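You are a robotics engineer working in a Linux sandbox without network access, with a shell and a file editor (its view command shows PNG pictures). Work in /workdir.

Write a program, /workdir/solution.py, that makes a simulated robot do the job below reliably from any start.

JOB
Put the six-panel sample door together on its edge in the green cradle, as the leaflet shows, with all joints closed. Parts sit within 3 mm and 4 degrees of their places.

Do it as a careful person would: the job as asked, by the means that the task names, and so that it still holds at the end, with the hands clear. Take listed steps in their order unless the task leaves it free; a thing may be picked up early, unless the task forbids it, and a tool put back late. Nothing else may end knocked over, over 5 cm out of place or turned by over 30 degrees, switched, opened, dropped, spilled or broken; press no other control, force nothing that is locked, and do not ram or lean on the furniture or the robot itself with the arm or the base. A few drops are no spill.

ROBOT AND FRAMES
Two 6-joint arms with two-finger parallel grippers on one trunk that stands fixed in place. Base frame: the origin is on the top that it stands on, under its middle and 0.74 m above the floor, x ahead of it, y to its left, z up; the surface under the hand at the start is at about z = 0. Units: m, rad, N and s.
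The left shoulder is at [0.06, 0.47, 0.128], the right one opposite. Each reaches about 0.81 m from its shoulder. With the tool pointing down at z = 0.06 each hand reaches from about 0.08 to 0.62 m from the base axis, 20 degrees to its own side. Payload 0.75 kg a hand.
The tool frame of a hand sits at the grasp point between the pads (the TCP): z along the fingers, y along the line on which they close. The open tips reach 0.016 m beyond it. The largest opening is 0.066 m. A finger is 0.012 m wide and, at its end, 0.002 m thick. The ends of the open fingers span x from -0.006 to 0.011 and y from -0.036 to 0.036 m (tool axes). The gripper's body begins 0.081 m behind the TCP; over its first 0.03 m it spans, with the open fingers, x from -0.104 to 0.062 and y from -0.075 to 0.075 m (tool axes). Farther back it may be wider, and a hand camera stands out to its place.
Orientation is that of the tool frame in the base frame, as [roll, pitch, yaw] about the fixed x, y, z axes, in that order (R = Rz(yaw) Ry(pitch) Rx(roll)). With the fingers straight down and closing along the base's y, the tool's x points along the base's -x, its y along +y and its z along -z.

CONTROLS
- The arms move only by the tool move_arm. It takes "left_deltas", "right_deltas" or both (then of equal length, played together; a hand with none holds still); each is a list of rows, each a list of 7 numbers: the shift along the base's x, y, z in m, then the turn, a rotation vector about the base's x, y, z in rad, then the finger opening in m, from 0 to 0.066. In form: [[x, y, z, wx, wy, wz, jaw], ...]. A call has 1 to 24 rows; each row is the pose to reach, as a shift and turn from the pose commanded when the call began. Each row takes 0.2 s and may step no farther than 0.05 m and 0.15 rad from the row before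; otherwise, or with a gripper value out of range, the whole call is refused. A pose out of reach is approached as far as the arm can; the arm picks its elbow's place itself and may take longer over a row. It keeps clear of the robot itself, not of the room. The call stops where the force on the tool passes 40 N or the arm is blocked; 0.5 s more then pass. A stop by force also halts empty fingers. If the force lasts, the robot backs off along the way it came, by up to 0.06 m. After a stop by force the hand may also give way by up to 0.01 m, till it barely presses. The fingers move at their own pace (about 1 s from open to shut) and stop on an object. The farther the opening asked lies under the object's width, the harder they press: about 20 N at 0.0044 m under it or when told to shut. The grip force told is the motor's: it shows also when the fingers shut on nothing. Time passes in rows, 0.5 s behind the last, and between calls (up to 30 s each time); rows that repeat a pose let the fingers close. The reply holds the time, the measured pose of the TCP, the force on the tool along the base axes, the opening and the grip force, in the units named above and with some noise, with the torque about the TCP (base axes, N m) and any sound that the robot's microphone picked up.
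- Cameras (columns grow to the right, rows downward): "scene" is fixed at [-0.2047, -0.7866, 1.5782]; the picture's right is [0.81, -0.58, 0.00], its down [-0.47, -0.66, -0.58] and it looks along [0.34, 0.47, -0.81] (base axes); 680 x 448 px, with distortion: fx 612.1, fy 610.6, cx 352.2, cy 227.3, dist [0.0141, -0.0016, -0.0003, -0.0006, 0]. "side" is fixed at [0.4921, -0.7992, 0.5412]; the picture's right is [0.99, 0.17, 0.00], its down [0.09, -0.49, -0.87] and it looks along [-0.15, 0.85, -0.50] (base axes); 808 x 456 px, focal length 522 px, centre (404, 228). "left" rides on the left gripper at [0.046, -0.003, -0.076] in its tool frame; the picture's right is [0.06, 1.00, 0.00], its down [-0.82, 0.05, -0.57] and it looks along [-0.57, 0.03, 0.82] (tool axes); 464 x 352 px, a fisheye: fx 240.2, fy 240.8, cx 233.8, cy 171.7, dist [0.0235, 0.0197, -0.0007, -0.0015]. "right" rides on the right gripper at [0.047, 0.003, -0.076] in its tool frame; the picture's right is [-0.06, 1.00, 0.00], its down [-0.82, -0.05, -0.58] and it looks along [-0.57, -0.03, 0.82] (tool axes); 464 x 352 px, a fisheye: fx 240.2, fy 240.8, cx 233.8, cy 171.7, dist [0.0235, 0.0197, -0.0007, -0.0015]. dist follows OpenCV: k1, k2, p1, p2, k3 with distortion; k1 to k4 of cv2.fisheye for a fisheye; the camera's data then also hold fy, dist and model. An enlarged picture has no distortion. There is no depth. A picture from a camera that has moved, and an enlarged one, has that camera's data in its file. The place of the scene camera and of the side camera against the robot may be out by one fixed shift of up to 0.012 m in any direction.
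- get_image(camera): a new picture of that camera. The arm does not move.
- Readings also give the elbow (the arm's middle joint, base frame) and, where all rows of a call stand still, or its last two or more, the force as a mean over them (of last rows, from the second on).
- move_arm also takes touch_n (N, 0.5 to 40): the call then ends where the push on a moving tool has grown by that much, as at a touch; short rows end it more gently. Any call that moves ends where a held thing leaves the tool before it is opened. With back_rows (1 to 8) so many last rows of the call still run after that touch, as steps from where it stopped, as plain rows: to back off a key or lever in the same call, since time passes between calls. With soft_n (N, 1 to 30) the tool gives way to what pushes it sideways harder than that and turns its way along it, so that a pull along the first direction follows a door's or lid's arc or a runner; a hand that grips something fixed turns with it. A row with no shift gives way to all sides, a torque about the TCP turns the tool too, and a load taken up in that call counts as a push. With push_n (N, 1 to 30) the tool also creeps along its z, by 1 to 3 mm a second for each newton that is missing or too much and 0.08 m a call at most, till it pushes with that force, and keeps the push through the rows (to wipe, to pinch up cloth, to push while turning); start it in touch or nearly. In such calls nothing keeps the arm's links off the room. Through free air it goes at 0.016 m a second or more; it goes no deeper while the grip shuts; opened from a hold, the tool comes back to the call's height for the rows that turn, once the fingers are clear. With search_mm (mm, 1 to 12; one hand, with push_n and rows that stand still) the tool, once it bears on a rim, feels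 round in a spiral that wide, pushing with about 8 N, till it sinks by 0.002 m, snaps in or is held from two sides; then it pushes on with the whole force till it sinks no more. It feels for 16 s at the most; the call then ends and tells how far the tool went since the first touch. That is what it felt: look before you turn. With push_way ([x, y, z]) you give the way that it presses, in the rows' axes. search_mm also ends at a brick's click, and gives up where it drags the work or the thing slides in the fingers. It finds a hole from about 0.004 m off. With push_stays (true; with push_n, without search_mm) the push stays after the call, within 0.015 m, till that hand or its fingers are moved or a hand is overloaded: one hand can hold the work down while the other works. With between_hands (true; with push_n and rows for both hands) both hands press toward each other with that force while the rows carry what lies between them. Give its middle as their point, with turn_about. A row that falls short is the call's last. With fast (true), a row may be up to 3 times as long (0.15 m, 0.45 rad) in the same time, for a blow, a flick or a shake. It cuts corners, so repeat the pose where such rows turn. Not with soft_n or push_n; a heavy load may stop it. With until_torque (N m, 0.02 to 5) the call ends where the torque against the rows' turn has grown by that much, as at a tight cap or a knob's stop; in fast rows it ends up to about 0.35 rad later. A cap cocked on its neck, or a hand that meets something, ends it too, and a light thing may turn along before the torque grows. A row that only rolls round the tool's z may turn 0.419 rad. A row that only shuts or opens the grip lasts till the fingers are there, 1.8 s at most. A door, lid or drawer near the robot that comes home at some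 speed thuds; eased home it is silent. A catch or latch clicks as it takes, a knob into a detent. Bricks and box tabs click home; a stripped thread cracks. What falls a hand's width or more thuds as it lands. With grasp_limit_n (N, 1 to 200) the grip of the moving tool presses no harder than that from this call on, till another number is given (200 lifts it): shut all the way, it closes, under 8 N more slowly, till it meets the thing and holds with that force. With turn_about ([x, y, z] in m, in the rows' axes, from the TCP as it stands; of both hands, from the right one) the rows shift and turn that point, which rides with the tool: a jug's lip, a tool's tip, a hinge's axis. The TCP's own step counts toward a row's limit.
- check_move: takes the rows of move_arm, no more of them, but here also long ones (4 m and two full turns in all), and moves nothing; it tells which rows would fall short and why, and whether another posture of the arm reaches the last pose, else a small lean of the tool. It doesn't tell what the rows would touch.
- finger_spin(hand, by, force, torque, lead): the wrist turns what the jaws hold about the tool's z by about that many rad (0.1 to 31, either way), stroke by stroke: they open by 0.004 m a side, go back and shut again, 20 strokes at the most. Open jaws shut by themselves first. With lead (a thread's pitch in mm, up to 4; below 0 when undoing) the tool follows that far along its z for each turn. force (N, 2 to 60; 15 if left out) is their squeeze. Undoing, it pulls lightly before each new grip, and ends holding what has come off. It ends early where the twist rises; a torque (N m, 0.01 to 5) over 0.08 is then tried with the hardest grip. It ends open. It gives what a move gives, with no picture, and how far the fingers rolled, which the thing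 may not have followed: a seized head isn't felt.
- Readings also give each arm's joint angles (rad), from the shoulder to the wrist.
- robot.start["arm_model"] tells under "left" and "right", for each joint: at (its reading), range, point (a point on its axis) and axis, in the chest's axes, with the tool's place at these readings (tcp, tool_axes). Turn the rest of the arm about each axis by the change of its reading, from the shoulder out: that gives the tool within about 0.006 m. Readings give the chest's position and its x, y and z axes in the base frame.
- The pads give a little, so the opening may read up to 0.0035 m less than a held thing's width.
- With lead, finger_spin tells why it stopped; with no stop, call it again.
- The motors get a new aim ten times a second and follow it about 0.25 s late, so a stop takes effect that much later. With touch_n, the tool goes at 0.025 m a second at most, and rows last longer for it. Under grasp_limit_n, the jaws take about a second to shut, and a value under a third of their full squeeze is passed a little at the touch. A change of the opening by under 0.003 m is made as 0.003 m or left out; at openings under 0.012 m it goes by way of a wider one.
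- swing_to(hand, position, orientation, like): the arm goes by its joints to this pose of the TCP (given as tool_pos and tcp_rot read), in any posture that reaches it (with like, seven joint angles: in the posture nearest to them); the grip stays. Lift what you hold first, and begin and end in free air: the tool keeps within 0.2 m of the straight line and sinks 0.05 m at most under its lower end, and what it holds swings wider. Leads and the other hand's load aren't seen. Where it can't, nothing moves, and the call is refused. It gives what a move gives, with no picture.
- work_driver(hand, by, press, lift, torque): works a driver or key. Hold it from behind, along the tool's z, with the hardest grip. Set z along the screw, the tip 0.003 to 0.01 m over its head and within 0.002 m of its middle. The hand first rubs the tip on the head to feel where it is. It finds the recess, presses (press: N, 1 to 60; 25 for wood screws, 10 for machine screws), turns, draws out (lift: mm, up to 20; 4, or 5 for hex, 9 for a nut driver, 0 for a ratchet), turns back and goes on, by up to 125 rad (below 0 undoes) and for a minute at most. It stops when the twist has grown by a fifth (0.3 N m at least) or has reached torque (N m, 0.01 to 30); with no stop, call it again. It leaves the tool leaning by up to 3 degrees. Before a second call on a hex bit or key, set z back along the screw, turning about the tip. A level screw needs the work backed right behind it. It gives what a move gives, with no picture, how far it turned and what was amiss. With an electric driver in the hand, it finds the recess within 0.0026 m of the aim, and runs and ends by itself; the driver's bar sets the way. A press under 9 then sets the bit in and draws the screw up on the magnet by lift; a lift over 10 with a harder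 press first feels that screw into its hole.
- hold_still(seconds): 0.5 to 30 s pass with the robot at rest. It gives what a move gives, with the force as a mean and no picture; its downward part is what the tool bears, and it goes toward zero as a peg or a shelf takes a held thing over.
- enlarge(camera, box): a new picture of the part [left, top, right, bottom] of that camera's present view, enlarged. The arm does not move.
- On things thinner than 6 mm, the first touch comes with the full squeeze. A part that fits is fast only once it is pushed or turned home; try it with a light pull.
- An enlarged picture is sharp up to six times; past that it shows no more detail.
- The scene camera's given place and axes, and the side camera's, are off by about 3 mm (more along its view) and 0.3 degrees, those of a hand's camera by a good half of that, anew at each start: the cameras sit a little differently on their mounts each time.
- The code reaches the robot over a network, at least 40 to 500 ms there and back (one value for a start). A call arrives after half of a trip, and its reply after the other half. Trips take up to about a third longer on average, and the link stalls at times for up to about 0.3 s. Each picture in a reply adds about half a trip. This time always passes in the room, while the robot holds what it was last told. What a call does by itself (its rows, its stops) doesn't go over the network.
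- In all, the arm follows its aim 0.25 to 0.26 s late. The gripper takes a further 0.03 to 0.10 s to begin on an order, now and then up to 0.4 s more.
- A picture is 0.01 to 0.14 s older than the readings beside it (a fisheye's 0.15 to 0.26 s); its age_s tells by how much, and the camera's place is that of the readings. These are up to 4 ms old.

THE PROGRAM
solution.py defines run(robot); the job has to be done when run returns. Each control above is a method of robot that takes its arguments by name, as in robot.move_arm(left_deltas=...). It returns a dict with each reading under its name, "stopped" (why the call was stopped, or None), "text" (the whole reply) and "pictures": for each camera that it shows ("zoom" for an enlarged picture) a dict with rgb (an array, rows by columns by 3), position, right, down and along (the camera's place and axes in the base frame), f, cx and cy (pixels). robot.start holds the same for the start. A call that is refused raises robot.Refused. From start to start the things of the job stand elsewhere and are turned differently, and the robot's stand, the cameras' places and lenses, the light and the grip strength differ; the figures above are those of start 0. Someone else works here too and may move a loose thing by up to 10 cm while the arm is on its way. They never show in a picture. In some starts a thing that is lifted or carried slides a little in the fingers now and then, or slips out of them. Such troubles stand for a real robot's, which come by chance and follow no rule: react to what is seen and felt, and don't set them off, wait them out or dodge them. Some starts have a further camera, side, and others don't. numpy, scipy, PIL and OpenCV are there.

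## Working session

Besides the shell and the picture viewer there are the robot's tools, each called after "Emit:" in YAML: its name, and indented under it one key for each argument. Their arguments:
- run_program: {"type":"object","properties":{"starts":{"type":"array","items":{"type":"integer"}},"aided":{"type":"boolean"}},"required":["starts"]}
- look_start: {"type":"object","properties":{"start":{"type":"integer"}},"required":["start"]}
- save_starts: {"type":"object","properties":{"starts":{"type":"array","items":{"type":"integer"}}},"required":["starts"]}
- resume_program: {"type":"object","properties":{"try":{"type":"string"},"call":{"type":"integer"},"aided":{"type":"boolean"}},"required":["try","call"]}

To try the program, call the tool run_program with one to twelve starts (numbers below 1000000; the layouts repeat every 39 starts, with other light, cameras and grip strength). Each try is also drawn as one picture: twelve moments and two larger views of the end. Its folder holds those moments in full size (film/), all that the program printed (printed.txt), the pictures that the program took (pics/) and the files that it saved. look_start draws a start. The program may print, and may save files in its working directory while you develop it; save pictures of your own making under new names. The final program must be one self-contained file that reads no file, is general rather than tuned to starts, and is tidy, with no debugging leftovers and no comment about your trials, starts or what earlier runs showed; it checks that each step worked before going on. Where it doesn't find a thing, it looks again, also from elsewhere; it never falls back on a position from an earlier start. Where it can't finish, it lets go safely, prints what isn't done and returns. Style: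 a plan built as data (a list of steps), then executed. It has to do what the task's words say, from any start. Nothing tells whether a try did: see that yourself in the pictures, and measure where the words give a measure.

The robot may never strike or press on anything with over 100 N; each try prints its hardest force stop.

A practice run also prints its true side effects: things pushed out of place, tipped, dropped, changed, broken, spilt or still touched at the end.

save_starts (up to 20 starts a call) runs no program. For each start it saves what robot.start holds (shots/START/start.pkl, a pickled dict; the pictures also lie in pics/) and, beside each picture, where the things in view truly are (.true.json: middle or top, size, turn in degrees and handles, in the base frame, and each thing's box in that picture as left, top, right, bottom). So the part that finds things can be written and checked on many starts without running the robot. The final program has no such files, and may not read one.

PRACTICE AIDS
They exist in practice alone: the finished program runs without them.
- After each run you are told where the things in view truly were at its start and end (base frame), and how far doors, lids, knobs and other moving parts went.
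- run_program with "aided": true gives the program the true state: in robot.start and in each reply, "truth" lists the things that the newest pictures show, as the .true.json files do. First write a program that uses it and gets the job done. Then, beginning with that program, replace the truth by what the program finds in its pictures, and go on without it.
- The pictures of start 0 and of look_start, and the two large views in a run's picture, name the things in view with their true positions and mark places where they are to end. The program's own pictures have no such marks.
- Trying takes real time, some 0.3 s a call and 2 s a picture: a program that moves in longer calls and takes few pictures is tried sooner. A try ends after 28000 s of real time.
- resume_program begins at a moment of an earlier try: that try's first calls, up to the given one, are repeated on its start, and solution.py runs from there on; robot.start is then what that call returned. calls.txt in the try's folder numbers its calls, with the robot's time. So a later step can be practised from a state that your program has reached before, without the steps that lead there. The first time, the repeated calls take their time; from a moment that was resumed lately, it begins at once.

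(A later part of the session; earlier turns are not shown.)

View /tmp/leaf.png

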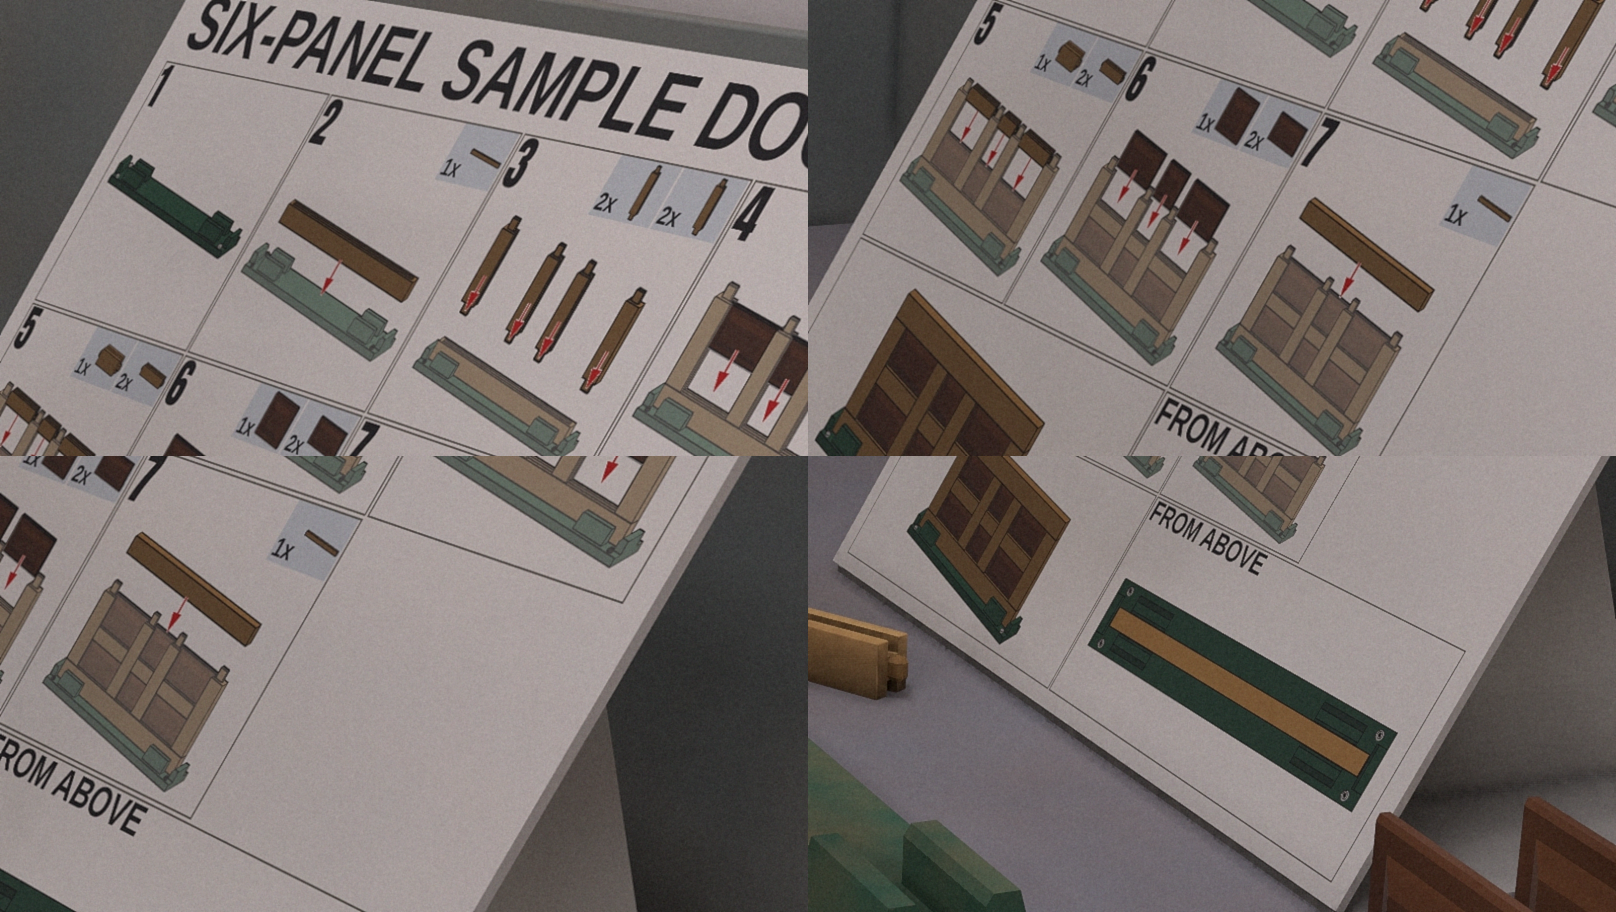

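View /tmp/sheet0.png

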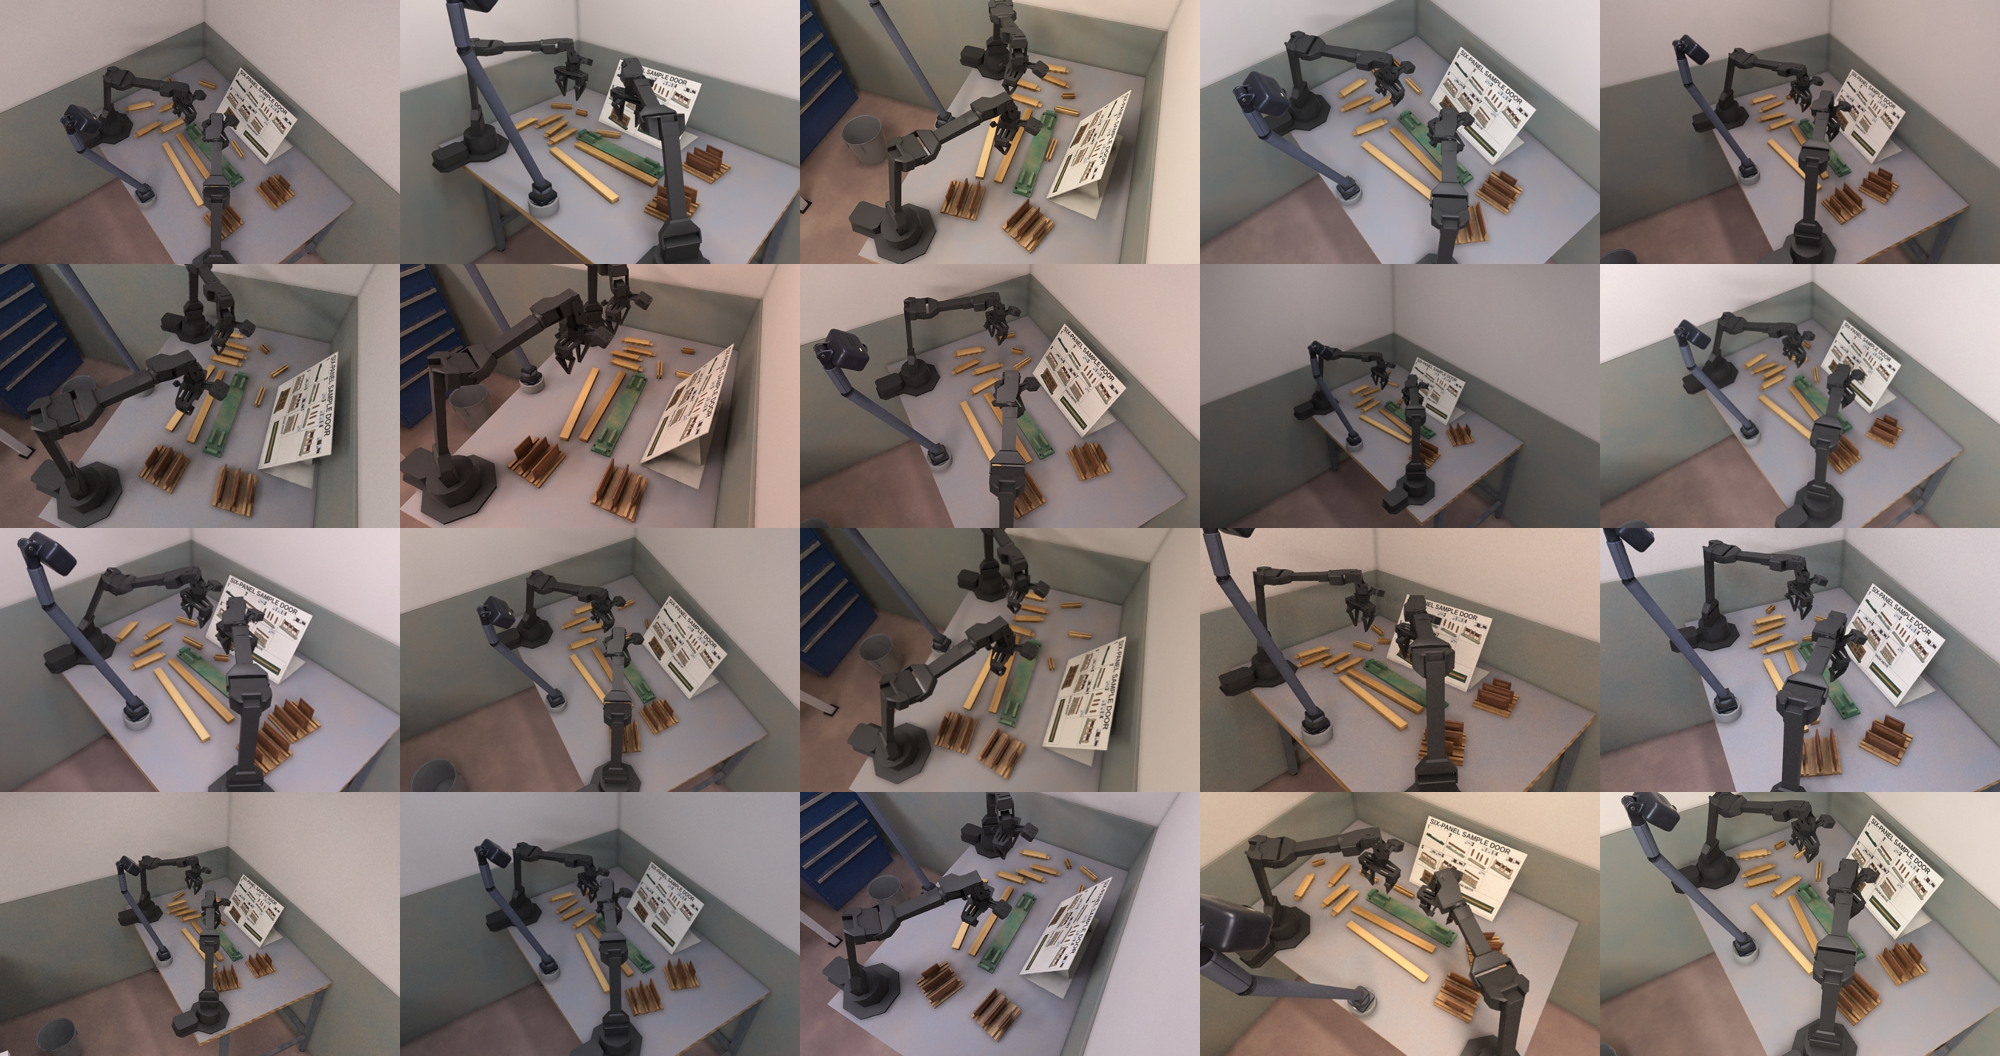

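```bash
cd /workdir; mkdir -p dev; cat > dev/stats.py <<'EOF'
import json,glob,numpy as np,collections
T={}
for s in range(39):
    things=[]
    for f in glob.glob(f'shots/{s}/pics/*.true.json'):
        for t in json.load(open(f))['things']:
            if not any(u['name']==t['name'] and u['centre']==t['centre'] for u in things): things.append(t)
    T[s]=things
json.dump(T,open('dev/truth0.json','w'))
by=collections.defaultdict(list)
for s,th in T.items():
    for t in th: by[t['name']].append(t)
    print(s,len(th),end='; ')
print()
for n,l in by.items():
    c=np.array([t['centre'] for t in l]); y=np.array([t['yaw'] for t in l])
    print(n,len(l),c.min(0),c.max(0),set(tuple(t['size']) for t in l),set(t['tilt'] for t in l), set(k for t in l for k in t))
    print('  yaws',sorted(y.astype(int).tolist()))
for s,th in T.items():
    print(s,[(t['centre'][:2],t['yaw']) for t in th if 'stile' in t['name']],[(t['centre'][:2],t['yaw']) for t in th if 'muntin' in t['name']])
EOF
python3 dev/stats.py
```

```text
0 16; 1 16; 2 16; 3 16; 4 16; 5 16; 6 16; 7 16; 8 16; 9 16; 10 16; 11 16; 12 16; 13 16; 14 16; 15 16; 16 16; 17 16; 18 16; 19 16; 20 16; 21 16; 22 16; 23 16; 24 16; 25 16; 26 16; 27 16; 28 16; 29 16; 30 16; 31 16; 32 16; 33 16; 34 16; 35 16; 36 16; 37 16; 38 16; 
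door stile 78 [ 0.146 -0.081  0.01 ] [0.336 0.099 0.01 ] {(0.4, 0.02, 0.032)} {90} {'name', 'yaw', 'box', 'foot_top_z', 'tilt', 'centre', 'size'}
  yaws [-107, -106, -101, -100, -100, -99, -98, -98, -97, -97, -96, -96, -95, -95, -95, -94, -94, -94, -94, -94, -94, -93, -93, -93, -92, -92, -92, -92, -92, -91, -91, -91, -91, -91, -91, -90, -90, -90, -90, -90, -90, -90, -90, -90, -89, -89, -89, -89, -89, -89, -89, -89, -88, -88, -88, -87, -87, -87, -87, -87, -87, -86, -86, -85, -85, -85, -84, -82, -81, -81, -80, -80, -79, -78, -78, -78, -77, -77]
end rail 78 [0.201 0.215 0.01 ] [0.393 0.562 0.01 ] {(0.036, 0.02, 0.166)} {90} {'name', 'yaw', 'box', 'foot_top_z', 'tilt', 'centre', 'size'}
  yaws [-128, -118, -109, -108, -107, -106, -104, -103, -102, -101, -100, -99, -99, -97, -96, -96, -96, -96, -95, -95, -95, -95, -94, -93, -93, -93, -92, -92, -92, -91, -91, -91, -91, -91, -90, -90, -90, -90, -90, -89, -89, -88, -88, -88, -88, -88, -88, -88, -88, -87, -86, -85, -85, -85, -85, -84, -84, -84, -83, -83, -82, -82, -82, -81, -80, -79, -79, -78, -78, -78, -78, -77, -77, -75, -72, -69, -65, -64]
middle rail 78 [0.194 0.243 0.01 ] [0.424 0.477 0.01 ] {(0.032, 0.02, 0.166)} {90} {'name', 'yaw', 'box', 'foot_top_z', 'tilt', 'centre', 'size'}
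  yaws [-106, -101, -101, -99, -98, -96, -96, -96, -96, -95, -95, -95, -95, -94, -93, -93, -93, -93, -93, -92, -91, -91, -91, -91, -91, -91, -91, -91, -90, -90, -90, -90, -90, -90, -90, -90, -89, -89, -89, -89, -89, -88, -88, -88, -88, -88, -88, -87, -87, -87, -87, -87, -87, -86, -86, -86, -86, -86, -85, -85, -85, -85, -84, -84, -84, -84, -84, -83, -83, -83, -82, -81, -81, -81, -78, -77, -76, -72]
long muntin 78 [ 0.075 -0.045  0.012] [0.66  0.559 0.012] {(0.116, 0.02, 0.024)} {0} {'name', 'yaw', 'box', 'foot_top_z', 'tilt', 'centre', 'size'}
  yaws [-177, -173, -171, -167, -158, -147, -146, -122, -118, -109, -108, -105, -103, -99, -95, -94, -93, -92, -91, -91, -86, -85, -84, -78, -75, -72, -69, -56, -55, -52, -48, -45, -41, -32, -28, -16, -9, -7, -1, 1, 1, 4, 7, 10, 14, 22, 27, 29, 36, 41, 43, 55, 58, 61, 71, 80, 80, 81, 87, 91, 97, 101, 101, 102, 104, 106, 113, 114, 118, 119, 120, 120, 123, 136, 149, 154, 173, 176]
short muntin 39 [0.357 0.038 0.012] [0.647 0.613 0.012] {(0.068, 0.02, 0.024)} {0} {'name', 'yaw', 'box', 'foot_top_z', 'tilt', 'centre', 'size'}
  yaws [-179, -171, -170, -160, -149, -136, -133, -128, -112, -112, -84, -74, -71, -62, -51, -47, -47, -46, -41, -41, -40, -31, -30, -27, -2, 0, 37, 49, 64, 85, 89, 92, 101, 107, 114, 123, 125, 129, 157]
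large door panel 156 [ 0.199 -0.409  0.042] [ 0.58  -0.266  0.042] {(0.117, 0.014, 0.064)} {0} {'name', 'yaw', 'box', 'foot_top_z', 'tilt', 'centre', 'size'}
  yaws [-121, -121, -117, -117, -116, -116, -114, -114, -113, -113, -113, -113, -113, -113, -112, -112, -111, -111, -110, -110, -109, -109, -108, -108, -108, -108, -108, -108, -105, -105, -104, -104, -104, -104, -104, -104, -103, -103, -103, -103, -102, -102, -102, -102, -101, -101, -99, -99, -99, -99, -98, -98, -98, -98, -96, -96, -95, -95, -95, -95, -94, -94, -94, -94, -94, -94, -93, -93, -93, -93, -92, -92, -91, -91, -90, -90, -90, -90, -90, -90, -89, -89, -89, -89, -89, -89, -88, -88, -88, -88, -87, -87, -86, -86, -86, -86, -86, -86, -86, -86, -84, -84, -84, -84, -84, -84, -83, -83, -82, -82, -81, -81, -80, -80, -78, -78, -77, -77, -77, -77, -76, -76, -76, -76, -75, -75, -75, -75, -74, -74, -74, -74, -73, -73, -73, -73, -69, -69, -68, -68, -67, -67, -65, -65, -65, -65, -62, -62, -58, -58, -57, -57, -56, -56, -52, -52]
small door panel 78 [ 0.155 -0.398  0.042] [ 0.626 -0.241  0.042] {(0.069, 0.014, 0.064)} {0} {'name', 'yaw', 'box', 'foot_top_z', 'tilt', 'centre', 'size'}
  yaws [-121, -117, -116, -114, -113, -113, -113, -112, -111, -110, -109, -108, -108, -108, -105, -104, -104, -104, -103, -103, -102, -102, -101, -99, -99, -98, -98, -96, -95, -95, -94, -94, -94, -93, -93, -92, -91, -90, -90, -90, -89, -89, -89, -88, -88, -87, -86, -86, -86, -86, -84, -84, -84, -83, -82, -81, -80, -78, -77, -77, -76, -76, -75, -75, -74, -74, -73, -73, -69, -68, -67, -65, -65, -62, -58, -57, -56, -52]
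panel rest 34 [ 0.199 -0.394  0.01 ] [ 0.445 -0.27   0.01 ] {(0.136, 0.136, 0.019)} {0} {'name', 'yaw', 'box', 'foot_top_z', 'tilt', 'centre', 'size'}
  yaws [-121, -113, -113, -112, -110, -109, -108, -108, -104, -104, -104, -103, -99, -98, -98, -96, -95, -92, -88, -88, -87, -86, -84, -84, -83, -82, -80, -77, -76, -75, -74, -73, -56, -52]
door leaflet 5 [ 0.559 -0.033  0.133] [0.623 0.131 0.133] {(0.42, 0.193, 0.265)} {0} {'name', 'yaw', 'box', 'foot_top_z', 'tilt', 'centre', 'size'}
  yaws [-98, -93, -91, -89, -87]
0 [([0.21, 0.015], -96.0), ([0.308, 0.023], -95.0)] [([0.66, 0.423], 118.0), ([0.495, 0.569], 85.0), ([0.521, -0.039], -99.0)]
1 [([0.206, 0.039], -99.0), ([0.335, -0.007], -90.0)] [([0.526, 0.503], -55.0), ([0.542, 0.376], -74.0), ([0.476, 0.147], 119.0)]
2 [([0.196, 0.016], -81.0), ([0.303, 0.025], -91.0)] [([0.459, 0.04], -93.0), ([0.455, 0.369], -160.0), ([0.469, 0.271], 1.0)]
3 [([0.211, -0.036], -78.0), ([0.325, -0.052], -87.0)] [([0.443, 0.458], 80.0), ([0.566, 0.466], 89.0), ([0.542, 0.291], -91.0)]
4 [([0.213, -0.022], -80.0), ([0.32, 0.024], -93.0)] [([0.498, 0.295], -105.0), ([0.446, 0.475], -179.0), ([0.589, 0.311], 120.0)]
5 [([0.229, 0.04], -96.0), ([0.308, 0.023], -90.0)] [([0.513, 0.134], 87.0), ([0.465, 0.449], -41.0), ([0.565, 0.318], 58.0)]
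6 [([0.233, 0.003], -81.0), ([0.326, 0.028], -89.0)] [([0.469, 0.314], 104.0), ([0.559, 0.512], -170.0), ([0.597, 0.321], 4.0)]
7 [([0.195, 0.022], -91.0), ([0.317, 0.016], -90.0)] [([0.58, 0.527], -16.0), ([0.584, 0.395], -47.0), ([0.564, 0.303], -167.0)]
8 [([0.222, -0.003], -78.0), ([0.32, -0.035], -91.0)] [([0.616, 0.469], 27.0), ([0.471, 0.14], -149.0), ([0.569, 0.349], -72.0)]
9 [([0.202, -0.011], -79.0), ([0.321, -0.047], -94.0)] [([0.499, 0.148], 61.0), ([0.6, 0.378], -84.0), ([0.491, 0.309], -41.0)]
10 [([0.162, -0.037], -100.0), ([0.261, -0.032], -94.0)] [([0.418, 0.197], 101.0), ([0.449, 0.038], 129.0), ([0.496, 0.338], 114.0)]
11 [([0.198, 0.022], -85.0), ([0.304, 0.013], -92.0)] [([0.501, 0.191], 176.0), ([0.647, 0.228], -112.0), ([0.613, 0.409], -177.0)]
12 [([0.233, -0.037], -92.0), ([0.322, -0.016], -87.0)] [([0.522, 0.48], -158.0), ([0.507, 0.088], 114.0), ([0.602, 0.295], 10.0)]
13 [([0.239, 0.024], -93.0), ([0.318, 0.046], -86.0)] [([0.641, 0.465], 80.0), ([0.585, 0.35], -47.0), ([0.481, 0.382], 106.0)]
14 [([0.216, 0.006], -90.0), ([0.293, 0.024], -97.0)] [([0.562, 0.359], -52.0), ([0.357, 0.562], 37.0), ([0.464, 0.266], 173.0)]
15 [([0.226, -0.002], -87.0), ([0.304, 0.042], -90.0)] [([0.338, 0.551], 22.0), ([0.477, 0.142], -71.0), ([0.567, 0.369], -86.0)]
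16 [([0.202, -0.05], -100.0), ([0.319, -0.026], -93.0)] [([0.565, 0.363], -146.0), ([0.547, 0.255], 64.0), ([0.457, 0.402], 81.0)]
17 [([0.202, 0.021], -77.0), ([0.31, 0.033], -87.0)] [([0.61, 0.357], -84.0), ([0.49, 0.522], -51.0), ([0.607, 0.504], 154.0)]
18 [([0.211, 0.059], -94.0), ([0.307, 0.099], -87.0)] [([0.497, 0.166], 91.0), ([0.41, 0.613], -31.0), ([0.481, 0.356], -92.0)]
19 [([0.146, -0.006], -82.0), ([0.25, -0.041], -98.0)] [([0.461, 0.227], 55.0), ([0.393, 0.473], -171.0), ([0.465, 0.377], 14.0)]
20 [([0.231, -0.001], -89.0), ([0.32, -0.003], -95.0)] [([0.497, 0.147], -95.0), ([0.595, 0.31], -136.0), ([0.509, 0.239], 1.0)]
21 [([0.254, 0.036], -88.0), ([0.325, 0.046], -88.0)] [([0.131, 0.147], -9.0), ([0.474, 0.503], -128.0), ([0.572, 0.444], 36.0)]
22 [([0.194, 0.014], -80.0), ([0.312, -0.01], -97.0)] [([0.488, 0.559], -32.0), ([0.466, 0.428], 49.0), ([0.608, 0.415], -56.0)]
23 [([0.16, -0.061], -78.0), ([0.263, -0.025], -89.0)] [([0.46, 0.109], 136.0), ([0.571, 0.315], 101.0), ([0.461, -0.045], -45.0)]
24 [([0.256, 0.003], -92.0), ([0.32, -0.004], -89.0)] [([0.606, 0.36], -118.0), ([0.51, 0.202], -62.0), ([0.454, 0.428], 113.0)]
25 [([0.204, -0.051], -94.0), ([0.289, -0.044], -95.0)] [([0.566, 0.462], -7.0), ([0.456, 0.449], 123.0), ([0.524, -0.017], -103.0)]
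26 [([0.222, 0.022], -98.0), ([0.319, 0.033], -91.0)] [([0.52, 0.362], -109.0), ([0.616, 0.386], -2.0), ([0.473, 0.541], -69.0)]
27 [([0.199, -0.028], -107.0), ([0.336, -0.081], -90.0)] [([0.396, 0.521], -28.0), ([0.478, 0.174], -41.0), ([0.55, 0.492], -171.0)]
28 [([0.205, -0.011], -77.0), ([0.302, 0.021], -90.0)] [([0.47, 0.393], -85.0), ([0.48, 0.54], 107.0), ([0.516, 0.252], -94.0)]
29 [([0.248, -0.022], -91.0), ([0.31, -0.059], -87.0)] [([0.613, 0.406], 29.0), ([0.493, 0.137], 92.0), ([0.474, 0.297], -108.0)]
30 [([0.211, -0.006], -84.0), ([0.312, -0.001], -88.0)] [([0.51, 0.533], 41.0), ([0.412, 0.277], -27.0), ([0.498, 0.182], -173.0)]
31 [([0.202, 0.009], -89.0), ([0.289, 0.026], -85.0)] [([0.509, 0.287], 102.0), ([0.42, 0.562], -46.0), ([0.579, 0.465], -48.0)]
32 [([0.223, -0.001], -86.0), ([0.307, 0.033], -94.0)] [([0.493, 0.273], -75.0), ([0.472, 0.542], -40.0), ([0.613, 0.459], -147.0)]
33 [([0.195, 0.039], -106.0), ([0.324, 0.011], -92.0)] [([0.514, 0.139], -122.0), ([0.558, 0.334], 125.0), ([0.075, 0.244], 71.0)]
34 [([0.195, -0.002], -94.0), ([0.267, -0.047], -89.0)] [([0.436, 0.307], 97.0), ([0.425, 0.424], 157.0), ([0.562, 0.294], 123.0)]
35 [([0.259, 0.032], -89.0), ([0.318, 0.007], -89.0)] [([0.335, 0.554], 7.0), ([0.533, 0.467], -112.0), ([0.492, 0.05], -91.0)]
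36 [([0.163, -0.036], -101.0), ([0.27, 0.001], -92.0)] [([0.571, 0.457], 43.0), ([0.512, 0.288], -30.0), ([0.468, 0.034], 101.0)]
37 [([0.226, 0.002], -85.0), ([0.325, 0.043], -91.0)] [([0.456, 0.271], -1.0), ([0.552, 0.46], -133.0), ([0.62, 0.325], 120.0)]
38 [([0.241, 0.016], -90.0), ([0.31, 0.01], -90.0)] [([0.476, 0.407], -78.0), ([0.598, 0.434], 0.0), ([0.487, 0.553], 149.0)]
```

```bash
cd /workdir; cat > solution.py <<'EOF'
import numpy as np, time, os, pickle, sys
from scipy.spatial.transform import Rotation as Ro
def run(robot):
    print(os.getcwd(), os.listdir('.'), os.path.exists('/workdir/dev'), os.cpu_count(), sys.path)
    print([a for a in dir(robot) if not a.startswith('_')])
    st=[robot.start]
    def pose(h): return np.array(st[0][h+'_tool_pos']), Ro.from_euler('xyz',st[0][h+'_tcp_rot'])
    def go(h,p,R,jaw=0.066,show=False):
        p0,R0=pose(h); d=np.array(p)-p0; w=(R*R0.inv()).as_rotvec()
        n=int(max(1,np.ceil(np.linalg.norm(d)/0.03),np.ceil(np.linalg.norm(w)/0.12)))
        rows=[[*(d*(i+1)/n),*(w*(i+1)/n),jaw] for i in range(n)]
        t=time.time()
        r=robot.move_arm(**{h+'_deltas':[[float(x) for x in q] for q in rows]}); st[0]=r
        p1,R1=pose(h)
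        print(h,n,'dt %.2f'%(time.time()-t),'err',np.round((p1-p)*1000,1),np.round(np.degrees((R1*R.inv()).as_rotvec()),2),r['stopped'],list(r.get('pictures',{})),r[h+'_contact_force'],r['clock'])
        if show: print(r['text']); print(r.keys())
        return r
    def zoom(c,box):
        t=time.time(); r=robot.enlarge(camera=c,box=box); print('zoom %.2f'%(time.time()-t),r['text'],r['pictures']['zoom']['rgb'].shape,r['pictures']['zoom']['f'])
    D=Ro.from_euler('xyz',[np.pi,0,np.pi])
    Z=lambda a: Ro.from_euler('z',a,degrees=True)
    Y=lambda a: Ro.from_euler('y',a,degrees=True)
    go('right',[0.30,-0.25,0.22],D,show=True)
    go('right',[0.30,-0.25,0.22],D)
    go('right',[0.30,-0.25,0.22],D)
    go('left',[0.30,0.1,0.15],Z(-90)*D)
    go('left',[0.27,0.1,0.10],Z(-170)*D)
    go('left',[0.27,0.1,0.10],Z(-170)*D)
    zoom('left',[0,0,464,352])
    zoom('left',[82,20,382,250])
    go('left',[0.30,0.1,0.05],Z(-180)*Y(-25)*D)
    zoom('left',[82,20,382,250])
    go('left',[0.30,0.16,0.05],Z(-180)*Y(-25)*D)
    zoom('left',[82,20,382,250])
    print(robot.check_move(left_deltas=[[0,0,0.1,0,0,0,0.066],[0.6,0,0.1,0,0,0,0.066]]))
    print(robot.hold_still(seconds=0.5))
EOF
```

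```text
(no output)
```

Emit:
run_program:
  starts: [0]
  aided: true

```text
start 0: the program ran to its end; ended at 14 s after 14 calls; force stops 0; side effects: none; picture: runs/005_start0/film.png
truly, at the start (base frame, m): door stile middle [0.21, 0.015, 0.01], turned -96.0 degrees; door stile middle [0.308, 0.023, 0.01], turned -95.0 degrees; end rail middle [0.329, 0.29, 0.01], turned -93.0 degrees; middle rail middle [0.405, 0.41, 0.01], turned -96.0 degrees; middle rail middle [0.209, 0.345, 0.01], turned -89.0 degrees; end rail middle [0.252, 0.512, 0.01], turned -109.0 degrees; long muntin middle [0.66, 0.423, 0.012], turned 118.0 degrees; short muntin middle [0.495, 0.569, 0.012], turned 85.0 degrees; long muntin middle [0.521, -0.039, 0.012], turned -99.0 degrees; large door panel middle [0.276, -0.302, 0.042], turned -88.0 degrees; small door panel middle [0.181, -0.306, 0.042], turned -88.0 degrees; large door panel middle [0.228, -0.304, 0.042], turned -88.0 degrees; large door panel middle [0.519, -0.332, 0.042], turned -90.0 degrees; small door panel middle [0.567, -0.333, 0.042], turned -90.0 degrees; large door panel middle [0.471, -0.332, 0.042], turned -90.0 degrees; panel rest middle [0.228, -0.304, 0.01], turned -88.0 degrees
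truly, at the end (base frame, m): door stile middle [0.21, 0.015, 0.01], turned -96.0 degrees; door stile middle [0.308, 0.023, 0.01], turned -95.0 degrees; end rail middle [0.329, 0.29, 0.01], turned -93.0 degrees; middle rail middle [0.405, 0.41, 0.01], turned -96.0 degrees; middle rail middle [0.209, 0.345, 0.01], turned -89.0 degrees; end rail middle [0.252, 0.512, 0.01], turned -109.0 degrees; long muntin middle [0.66, 0.423, 0.012], turned 118.0 degrees; short muntin middle [0.495, 0.569, 0.012], turned 85.0 degrees; long muntin middle [0.521, -0.039, 0.012], turned -99.0 degrees; large door panel middle [0.276, -0.302, 0.042], turned -88.0 degrees; small door panel middle [0.181, -0.306, 0.042], turned -88.0 degrees; large door panel middle [0.228, -0.304, 0.042], turned -88.0 degrees; large door panel middle [0.519, -0.332, 0.042], turned -90.0 degrees; small door panel middle [0.567, -0.333, 0.042], turned -90.0 degrees; large door panel middle [0.471, -0.332, 0.042], turned -90.0 degrees; panel rest middle [0.228, -0.304, 0.01], turned -88.0 degrees
.119, 0.0, 1.733, -0.003, 1.529, 0.731], 'right_elbow': [0.0771, -0.454, 0.433], 'chest position': [0.0001, -0.0, 0.128], 'chest axes': [[1.0, 0.0, 0.0], [0.0, 1.0, 0.0], [0.0, 0.0, 1.0]], 'truth': [{'name': 'door stile', 'centre': [0.21, 0.015, 0.01], 'size': [0.4, 0.02, 0.032], 'yaw': -96.0, 'tilt': 90, 'foot_top_z': [0.0, 0.02]}, {'name': 'door stile', 'centre': [0.308, 0.023, 0.01], 'size': [0.4, 0.02, 0.032], 'yaw': -95.0, 'tilt': 90, 'foot_top_z': [0.0, 0.02]}, {'name': 'end rail', 'centre': [0.329, 0.29, 0.01], 'size': [0.036, 0.02, 0.166], 'yaw': -93.0, 'tilt': 90, 'foot_top_z': [0.0, 0.02]}, {'name': 'middle rail', 'centre': [0.405, 0.41, 0.01], 'size': [0.032, 0.02, 0.166], 'yaw': -96.0, 'tilt': 90, 'foot_top_z':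 [0.0, 0.02]}, {'name': 'middle rail', 'centre': [0.209, 0.345, 0.01], 'size': [0.032, 0.02, 0.166], 'yaw': -89.0, 'tilt': 90, 'foot_top_z': [0.0, 0.02]}, {'name': 'end rail', 'centre': [0.252, 0.512, 0.01], 'size': [0.036, 0.02, 0.166], 'yaw': -109.0, 'tilt': 90, 'foot_top_z': [0.0, 0.02]}, {'name': 'long muntin', 'centre': [0.66, 0.423, 0.012], 'size': [0.116, 0.02, 0.024], 'yaw': 118.0, 'tilt': 0, 'foot_top_z': [0.0, 0.024]}, {'name': 'short muntin', 'centre': [0.495, 0.569, 0.012], 'size': [0.068, 0.02, 0.024], 'yaw': 85.0, 'tilt': 0, 'foot_top_z': [0.0, 0.024]}, {'name': 'long muntin', 'centre': [0.521, -0.039, 0.012], 'size': [0.116, 0.02, 0.024], 'yaw': -99.0, 'tilt': 0, 'foot_top_z': [0.0, 0.024]}, {'name': 'large door panel', 'centre': [0.276, -0.302, 0.042], 'size': [0.117, 0.014, 0.064], 'yaw': -88.0, 'tilt': 0, 'foot_top_z': [0.01, 0.075]}, {'name': 'small door panel', 'centre': [0.181, -0.306, 0.042], 'size': [0.069, 0.014, 0.064], 'yaw': -88.0, 'tilt': 0, 'foot_top_z': [0.01, 0.075]}, {'name': 'large door panel', 'centre': [0.228, -0.304, 0.042], 'size': [0.117, 0.014, 0.064], 'yaw': -88.0, 'tilt': 0, 'foot_top_z': [0.01, 0.075]}, {'name': 'large door panel', 'centre': [0.519, -0.332, 0.042], 'size': [0.117, 0.014, 0.064], 'yaw': -90.0, 'tilt': 0, 'foot_top_z': [0.01, 0.075]}, {'name': 'small door panel', 'centre': [0.567, -0.333, 0.042], 'size': [0.069, 0.014, 0.064], 'yaw': -90.0, 'tilt': 0, 'foot_top_z': [0.01, 0.075]}, {'name': 'large door panel', 'centre': [0.471, -0.332, 0.042], 'size': [0.117, 0.014, 0.064], 'yaw': -90.0, 'tilt': 0, 'foot_top_z': [0.01, 0.075]}, {'name': 'panel rest', 'centre': [0.228, -0.304, 0.01], 'size': [0.136, 0.136, 0.019], 'yaw': -88.0, 'tilt': 0, 'foot_top_z': [0.0, 0.019]}], 'pictures': {}}
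```

```bash
cd /workdir; d=$(ls -d runs/* | tail -1); echo $d; cut -c1-900 $d/printed.txt; ls $d/pics
```

```text
runs/005_start0
['Refused', 'start']
right 7 dt 0.83 err [0.8 1.6 3.7] [ 0.21  0.23 -0.38] None [] [2.2, 1.2, 1.0] 2.0
clock: 2.0
left_tool_pos: [0.3229, 0.1412, 0.2192]
left_tcp_rot: [3.128, -0.015, 3.136]
left_contact_force: [0.6, -1.3, 0.6]
left_torque: [0.01, -0.02, 0.0]
left_gripper_width: 0.0659
left_finger_force: 0.1
left_joint angles: [0.895, 0.227, 0.0, 1.304, 0.003, 1.632, 0.89]
left_elbow: [0.1391, 0.3721, 0.4069]
right_tool_pos: [0.3008, -0.2484, 0.2237]
right_tcp_rot: [3.138, -0.004, 3.135]
right_contact_force: [2.2, 1.2, 1.0]
right_torque: [-0.03, 0.01, -0.03]
right_gripper_width: 0.0659
right_finger_force: 0.1
right_joint angles: [0.742, -0.105, 0.0, 1.707, 0.005, 1.541, 0.745]
right_elbow: [0.0798, -0.451, 0.4331]
right joints allow a turn about the tool's z of: [2.269, -3.665]
chest position: [0.0001, -0.0, 0.128]
chest axes: [[1.0, 0.0, 0.0], [0.0, 1.0, 0.0], [0.0, 0.0, 1.0]]
dict_keys(['stopped', 'text', 'clock', 'left_tool_pos', 'left_tcp_rot', 'left_contact_force', 'left_torque', 'left_gripper_width', 'left_finger_force', 'left_joint angles', 'left_elbow', 'right_tool_pos', 'right_tcp_rot', 'right_contact_force', 'right_torque', 'right_gripper_width', 'right_finger_force', 'right_joint angles', 'right_elbow', "right joints allow a turn about the tool's z of", 'chest position', 'chest axes', 'truth', 'pictures'])
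right 1 dt 0.32 err [-1.6 -0.7 -0.6] [ 0.32 -0.   -0.02] None [] [2.0, 2.0, 1.9] 2.7
right 1 dt 0.32 err [-1.3 -2.  -0.7] [0.09 0.   0.38] None [] [0.7, -0.2, 0.4] 3.5
left 14 dt 1.35 err [1.6 0.8 4.9] [-0.18  1.24  0.81] None [] [0.2, -0.4, 0.4] 6.8
left 12 dt 1.41 err [-0.8  1.3 -6.3] [0.86 1.26 0.02] None [] [0.0, -2.6, 0.1] 9.8
left 1 dt 0.34 err [-0.9  1.1 -4.5] [ 0.7   0.53 -0.61] None [] [0.3, -0.8, -1.2] 10.5
zoom 0.87 0.45 times; it has an f, cx and cy of its own (464, 464, 3) 108.2
zoom 0.50 1.17 times; it has an f, cx and cy of its own (464, 464, 3) 281.8
left 4 dt 0.61 err [-1.9  1.9  6.7] [-0.81 -0.71  0.89] None [] [-1.8, 2.1, -0.3] 12.0
zoom 0.68 1.17 times; it has an f, cx and cy of its own (464, 464, 3) 281.8
left 2 dt 0.43 err [ 0.9 -4.7 -4.2] [ 0.02  1.18 -0.01] None [] [1.8, -1.5, -1.4] 13.1
zoom 0.48 1.17 times; it has an f, cx and cy of its own (464, 464, 3) 281.8
{'stopped': None, 'text': 'left hand would fall short: row 2 (row 2: joint 5 at its end (1 is at the shoulder); short by 0.453 m and 0.0 rad; no clear posture reaches the last pose from here)', 'left hand would fall short': 'row 2 (row 2: joint 5 at its end (1 is at the shoulder); short by 0.453 m and 0.0 rad; no clear posture reaches the last pose from here)', 'truth': [{'name': 'door stile', 'centre': [0.21, 0.015, 0.01], 'size': [0.4, 0.02, 0.032], 'yaw': -96.0, 'tilt': 90, 'foot_top_z': [0.0, 0.02]}, {'name': 'door stile', 'centre': [0.308, 0.023, 0.01], 'size': [0.4, 0.02, 0.032], 'yaw': -95.0, 'tilt': 90, 'foot_top_z': [0.0, 0.02]}, {'name': 'end rail', 'centre': [0.329, 0.29, 0.01], 'size': [0.036, 0.02, 0.166], 'yaw': -93.0, 'tilt': 90, 'foot_top_z': [0.0, 0.02]}, {'name': 'middle rail', 'centre': [0.405, 0.41, 0.01], 'size': [0.032, 0.02, 0.166], 'yaw': -96.0, 'tilt': 90, 'foot_
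{'stopped': None, 'text': 'clock: 14.2\nleft_tool_pos: [0.3003, 0.1561, 0.0458]\nleft_tcp_rot: [3.142, 0.457, 0.0]\nleft_contact_force: [1.8, -1.7, -0.3]\nleft_mean force: [1.93, -2.01, -0.47]\nleft_torque: [-0.02, 0.04, -0.01]\nleft_gripper_width: 0.0659\nleft_finger_force: 0.2\nleft_joint angles: [0.763, 0.475, 0.0, 1.59, 0.312, 1.424, -2.48]\nleft_elbow: [0.197, 0.3389, 0.368]\nright_tool_pos: [0.2993, -0.2531, 0.22]\nright_tcp_rot: [-3.138, 0.002, -3.134]\nright_contact_force: [0.0, -0.7, -0.7]\nright_mean force: [-0.71, -0.39, -0.61]\nright_torque: [0.06, -0.01, 0.01]\nright_gripper_width: 0.0659\nright_finger_force: 0.0\nright_joint angles: [0.738, -0.119, 0.0, 1.733, -0.003, 1.529, 0.731]\nright_elbow: [0.0771, -0.454, 0.433]\nchest position: [0.0001, -0.0, 0.128]\nchest axes: [[1.0, 0.0, 0.0], [0.0, 1.0, 0.0], [0.0, 0.0, 1.0]]', 'clock': 14.2, 'left_tool_pos': [0.3003, 0.1561, 0.
000_left.json
000_left.png
000_right.json
000_right.png
000_scene.json
000_scene.png
000_side.json
000_side.png
008_zoom.json
008_zoom.png
009_zoom.json
009_zoom.png
012_zoom.json
012_zoom.png
014_zoom.json
014_zoom.png
```

```bash
cd /workdir; cat > dev/mont.py <<'EOF'
import sys,glob
from PIL import Image,ImageDraw
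out=sys.argv[1]; cols=int(sys.argv[2]); fs=sys.argv[3:]
ims=[Image.open(f).convert('RGB') for f in fs]
w=max(i.width for i in ims); h=max(i.height for i in ims)
rows=(len(ims)+cols-1)//cols
S=Image.new('RGB',(w*cols,h*rows))
for k,m in enumerate(ims):
    ImageDraw.Draw(m).text((3,3),fs[k].split('/')[-1],fill=(255,255,0)); S.paste(m,((k%cols)*w,(k//cols)*h))
if S.width>2000: S=S.resize((2000,int(S.height*2000/S.width)),Image.LANCZOS)
S.save(out)
EOF
python3 dev/mont.py /tmp/m.png 2 runs/005_start0/pics/0{08,09,12,14}_zoom.png; cat runs/005_start0/pics/0{08,09}_zoom.json
```

```text
{"position": [0.3153, 0.1101, 0.1717], "right": [0.2229, -0.9747, -0.0141], "down": [-0.7924, -0.1897, 0.5796], "along": [-0.5677, -0.118, -0.8147], "f": 108.2, "cx": 231.8, "cy": 231.8, "age_s": 0.183}{"position": [0.3153, 0.1101, 0.1718], "right": [0.2229, -0.9747, -0.0141], "down": [-0.7925, -0.1897, 0.5795], "along": [-0.5677, -0.1179, -0.8148], "f": 281.8, "cx": 235.4, "cy": 295.0, "age_s": 0.187}
```

View /tmp/m.png

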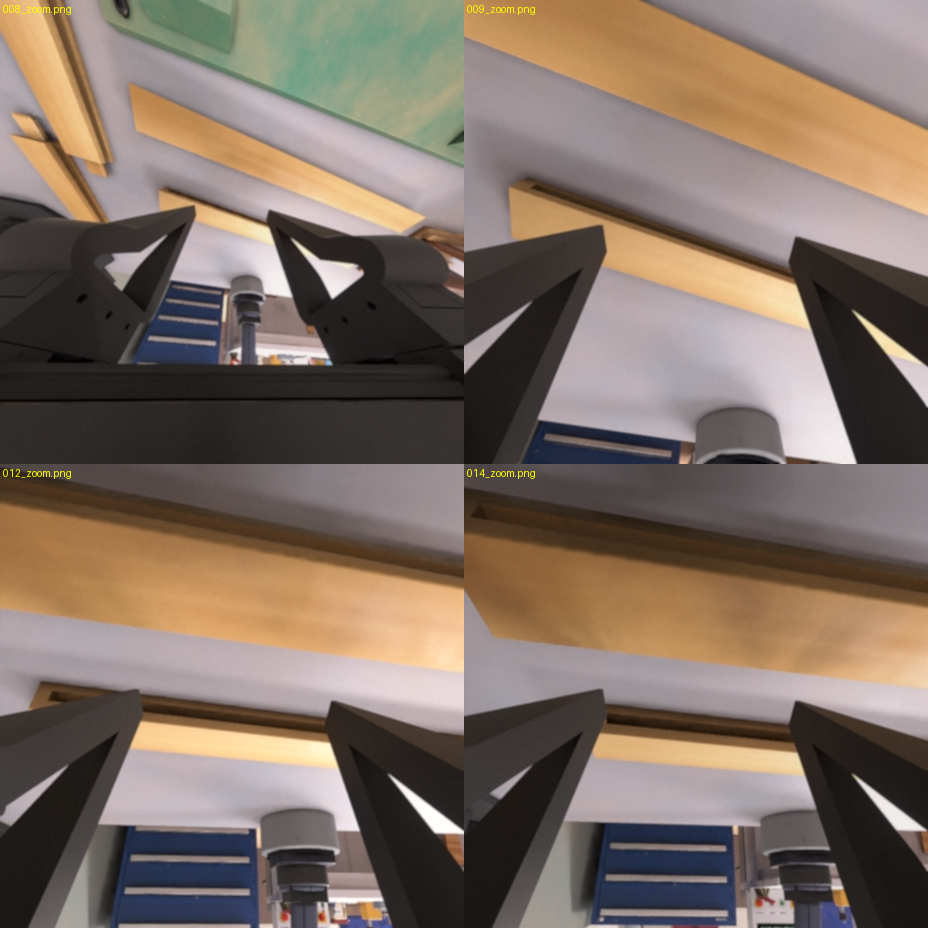

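```bash
cd /workdir; cat > dev/base.py <<'EOF'
import numpy as np, pickle, time
from scipy.spatial.transform import Rotation as Ro
def rot(v): return Ro.from_rotvec(v).as_matrix()
def rv(R): return Ro.from_matrix(R).as_rotvec()
def RX(a): return rot([np.radians(a),0,0])
def RY(a): return rot([0,np.radians(a),0])
def RZ(a): return rot([0,0,np.radians(a)])
def TT(R=np.eye(3),p=(0,0,0)):
    T=np.eye(4); T[:3,:3]=R; T[:3,3]=p; return T
inv=np.linalg.inv
DOWN=np.diag([-1.,1,-1])
class Kin:
    def __init__(s,start,h):
        m=start['arm_model'][h]; k=[0,1,3,4,5,6]
        s.at=np.array(m['at'])[k]; s.rng=np.array(m['range'])[k]
        s.pt=np.array(m['point'])[k]+start['chest position']; s.ax=np.array(m['axis'])[k]; s.ax/=np.linalg.norm(s.ax,axis=1)[:,None]
        s.T0=TT(Ro.from_matrix(np.array(m['tool_axes']).T).as_matrix(),np.array(m['tcp'])+start['chest position'])
    def fk(s,q,jac=False):
        T=np.eye(4); A=[];P=[]
        for i in range(6):
            A.append(T[:3,:3]@s.ax[i]); P.append(T[:3,:3]@s.pt[i]+T[:3,3])
            R=rot(s.ax[i]*(q[i]-s.at[i])); T=T@TT(R,s.pt[i]-R@s.pt[i])
        T=T@s.T0
        if not jac: return T
        A=np.array(A);P=np.array(P)
        return T,np.vstack([np.cross(A,T[:3,3]-P).T,A.T]),A,P
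    def ik(s,G,q,n=30):
        q=np.array(q,float)
        for _ in range(n):
            T,J,_,_=s.fk(q,True); e=np.r_[G[:3,3]-T[:3,3],rv(G[:3,:3]@T[:3,:3].T)]
            if np.abs(e).max()<1e-6: break
            d=np.linalg.solve(J.T@J+1e-5*np.eye(6),J.T@e); q+=d*min(1,0.4/np.abs(d).max())
        return q,np.abs(e).max()
def project(c,P):
    d=np.asarray(P,float)-c['position']; x,y,z=d@c['right'],d@c['down'],d@c['along']
    if c.get('model')=='fisheye':
        r=np.hypot(x,y)+1e-12; th=np.arctan2(r,z); k=c['dist']; td=th*(1+k[0]*th**2+k[1]*th**4+k[2]*th**6+k[3]*th**8)
        u,v=x/r*td,y/r*td
    else:
        u,v=x/z,y/z
        if 'dist' in c:
            k1,k2,p1,p2,k3=c['dist']; r2=u*u+v*v; g=1+k1*r2+k2*r2**2+k3*r2**3
            u,v=u*g+2*p1*u*v+p2*(r2+2*u*u),v*g+p1*(r2+2*v*v)+2*p2*u*v
    return np.stack([c['cx']+c['f']*u,c['cy']+c.get('fy',c['f'])*v],-1)
class Bot:
    def __init__(s,robot):
        s.r=robot; s.st=dict(robot.start); s.kin={h:Kin(robot.start,h) for h in('left','right')}
        s.cmd={h:s.pose(h) for h in s.kin}; s.jaw={h:0.066 for h in s.kin}; s.log=[]; s.pics=[]
        s.cam0={k:{a:b for a,b in v.items() if a!='rgb'} for k,v in robot.start['pictures'].items()}
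        s.mount={}
        for h in s.kin:
            c=s.cam0[h]; s.mount[h]=inv(s.pose(h))@TT(np.array([c['right'],c['down'],c['along']]).T,c['position'])
    def pose(s,h): return TT(Ro.from_euler('xyz',s.st[h+'_tcp_rot']).as_matrix(),s.st[h+'_tool_pos'])
    def q(s,h): return np.array(s.st[h+'_joint angles'])[[0,1,3,4,5,6]]
    def rows(s,h,Ts,jaw=None,**kw):
        if jaw is not None: s.jaw[h]=jaw
        C=s.cmd[h]; rows=[[*map(float,T[:3,3]-C[:3,3]),*map(float,rv(T[:3,:3]@C[:3,:3].T)),s.jaw[h]] for T in Ts]
        r=s.r.move_arm(**{h+'_deltas':rows},**kw); s.st.update(r); s.cmd[h]=Ts[-1]
        if r['stopped']: print('STOP',r['stopped']); s.cmd[h]=s.pose(h)
        s.log.append((h,Ts,{k:v for k,v in r.items() if k not in('text','truth')})); return r
    def go(s,h,G,jaw=None,hold=0,step=0.04,**kw):
        C=s.cmd[h]; d=G[:3,3]-C[:3,3]; w=rv(G[:3,:3]@C[:3,:3].T)
        n=int(max(1,np.ceil(np.linalg.norm(d)/step),np.ceil(np.linalg.norm(w)/0.14)))
        Ts=[TT(rot(w*(i+1)/n)@C[:3,:3],C[:3,3]+d*(i+1)/n) for i in range(n)]+[G]*hold
        for i in range(0,len(Ts),24): r=s.rows(h,Ts[i:i+24],jaw,**kw)
        return r
    def still(s,t):
        r=s.r.hold_still(seconds=t); s.st.update(r); s.log.append((None,None,{k:v for k,v in r.items() if k not in('text','truth')})); return r
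    def cam(s,name):
        c=dict(s.cam0[name])
        if name in s.mount:
            T=s.pose(name)@s.mount[name]; c.update(position=T[:3,3],right=T[:3,0],down=T[:3,1],along=T[:3,2])
        return c
    def shot(s,name,box=None,P=None,tag=''):
        if P is not None:
            uv=project(s.cam(name),P); H,W=s.r.start['pictures'][name]['rgb'].shape[:2]
            box=[max(0,uv[:,0].min()),max(0,uv[:,1].min()),min(W,uv[:,0].max()),min(H,uv[:,1].max())]
        try:
            if box is None: r=s.r.get_image(camera=name); p=r['pictures'][name]
            else: r=s.r.enlarge(camera=name,box=[int(round(b)) for b in box]); p=r['pictures']['zoom']
        except s.r.Refused as e: print('refused',name,box,e); return None
        p=dict(p,name=name,tag=tag,box=box,st={k:v for k,v in s.st.items() if k not in('text','truth','pictures','arm_model')},truth=r.get('truth')); s.pics.append(p); return p
    def save(s): pickle.dump(dict(log=s.log,pics=s.pics,start=s.r.start),open('data.pkl','wb'))
def cube(c,h):
    h=np.broadcast_to(h,3); return np.array(c)+np.array([[i,j,k] for i in(-1,1) for j in(-1,1) for k in(-1,1)])*h
EOF
cat > solution.py <<'EOF'
import sys; sys.path.insert(0,'/workdir/dev')
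from base import *
def run(robot):
    b=Bot(robot); h='left'
    b.go('right',TT(DOWN,[0.3,-0.25,0.22]))
    G=TT(DOWN,[0.36,0.15,0.15]); b.go(h,G); 
    def show(t):
        C=b.cmd[h]; q,_=b.kin[h].ik(C,b.q(h)); P=b.pose(h)
        print(t,np.round((P[:3,3]-C[:3,3])*1e3,1),np.round(rv(P[:3,:3]@C[:3,:3].T)*1e3),np.round((b.q(h)-q)*1e3,1),b.st[h+'_contact_force'],np.round((b.kin[h].fk(b.q(h))-P)[:3,3]*1e3,1))
    show('go')
    for t in(0.5,1,2,4,8): b.still(t); show('still%g'%t)
    for ax in range(3):
        for d in [.02,.002,.002,-.002,-.002,-.002,-.002,-.002,-.002,-.002,-.002,-.02,.02]:
            G=G.copy(); G[ax,3]+=d; b.go(h,G); show('ax%d %+.3f'%(ax,d))
    rng=np.random.default_rng(0)
    for i in range(60):
        G=TT(rot(rng.normal(size=3)*0.3)@DOWN,np.array([0.32,0.2,0.16])+rng.uniform(-1,1,3)*[.08,.12,.05])
        b.go(h,G); b.still(0.5)
        for k in range(3):
            G=TT(rot(rng.normal(size=3)*0.02)@G[:3,:3],G[:3,3]+rng.normal(size=3)*0.005); b.go(h,G,hold=1)
    b.save()
EOF
```

```text
(no output)
```

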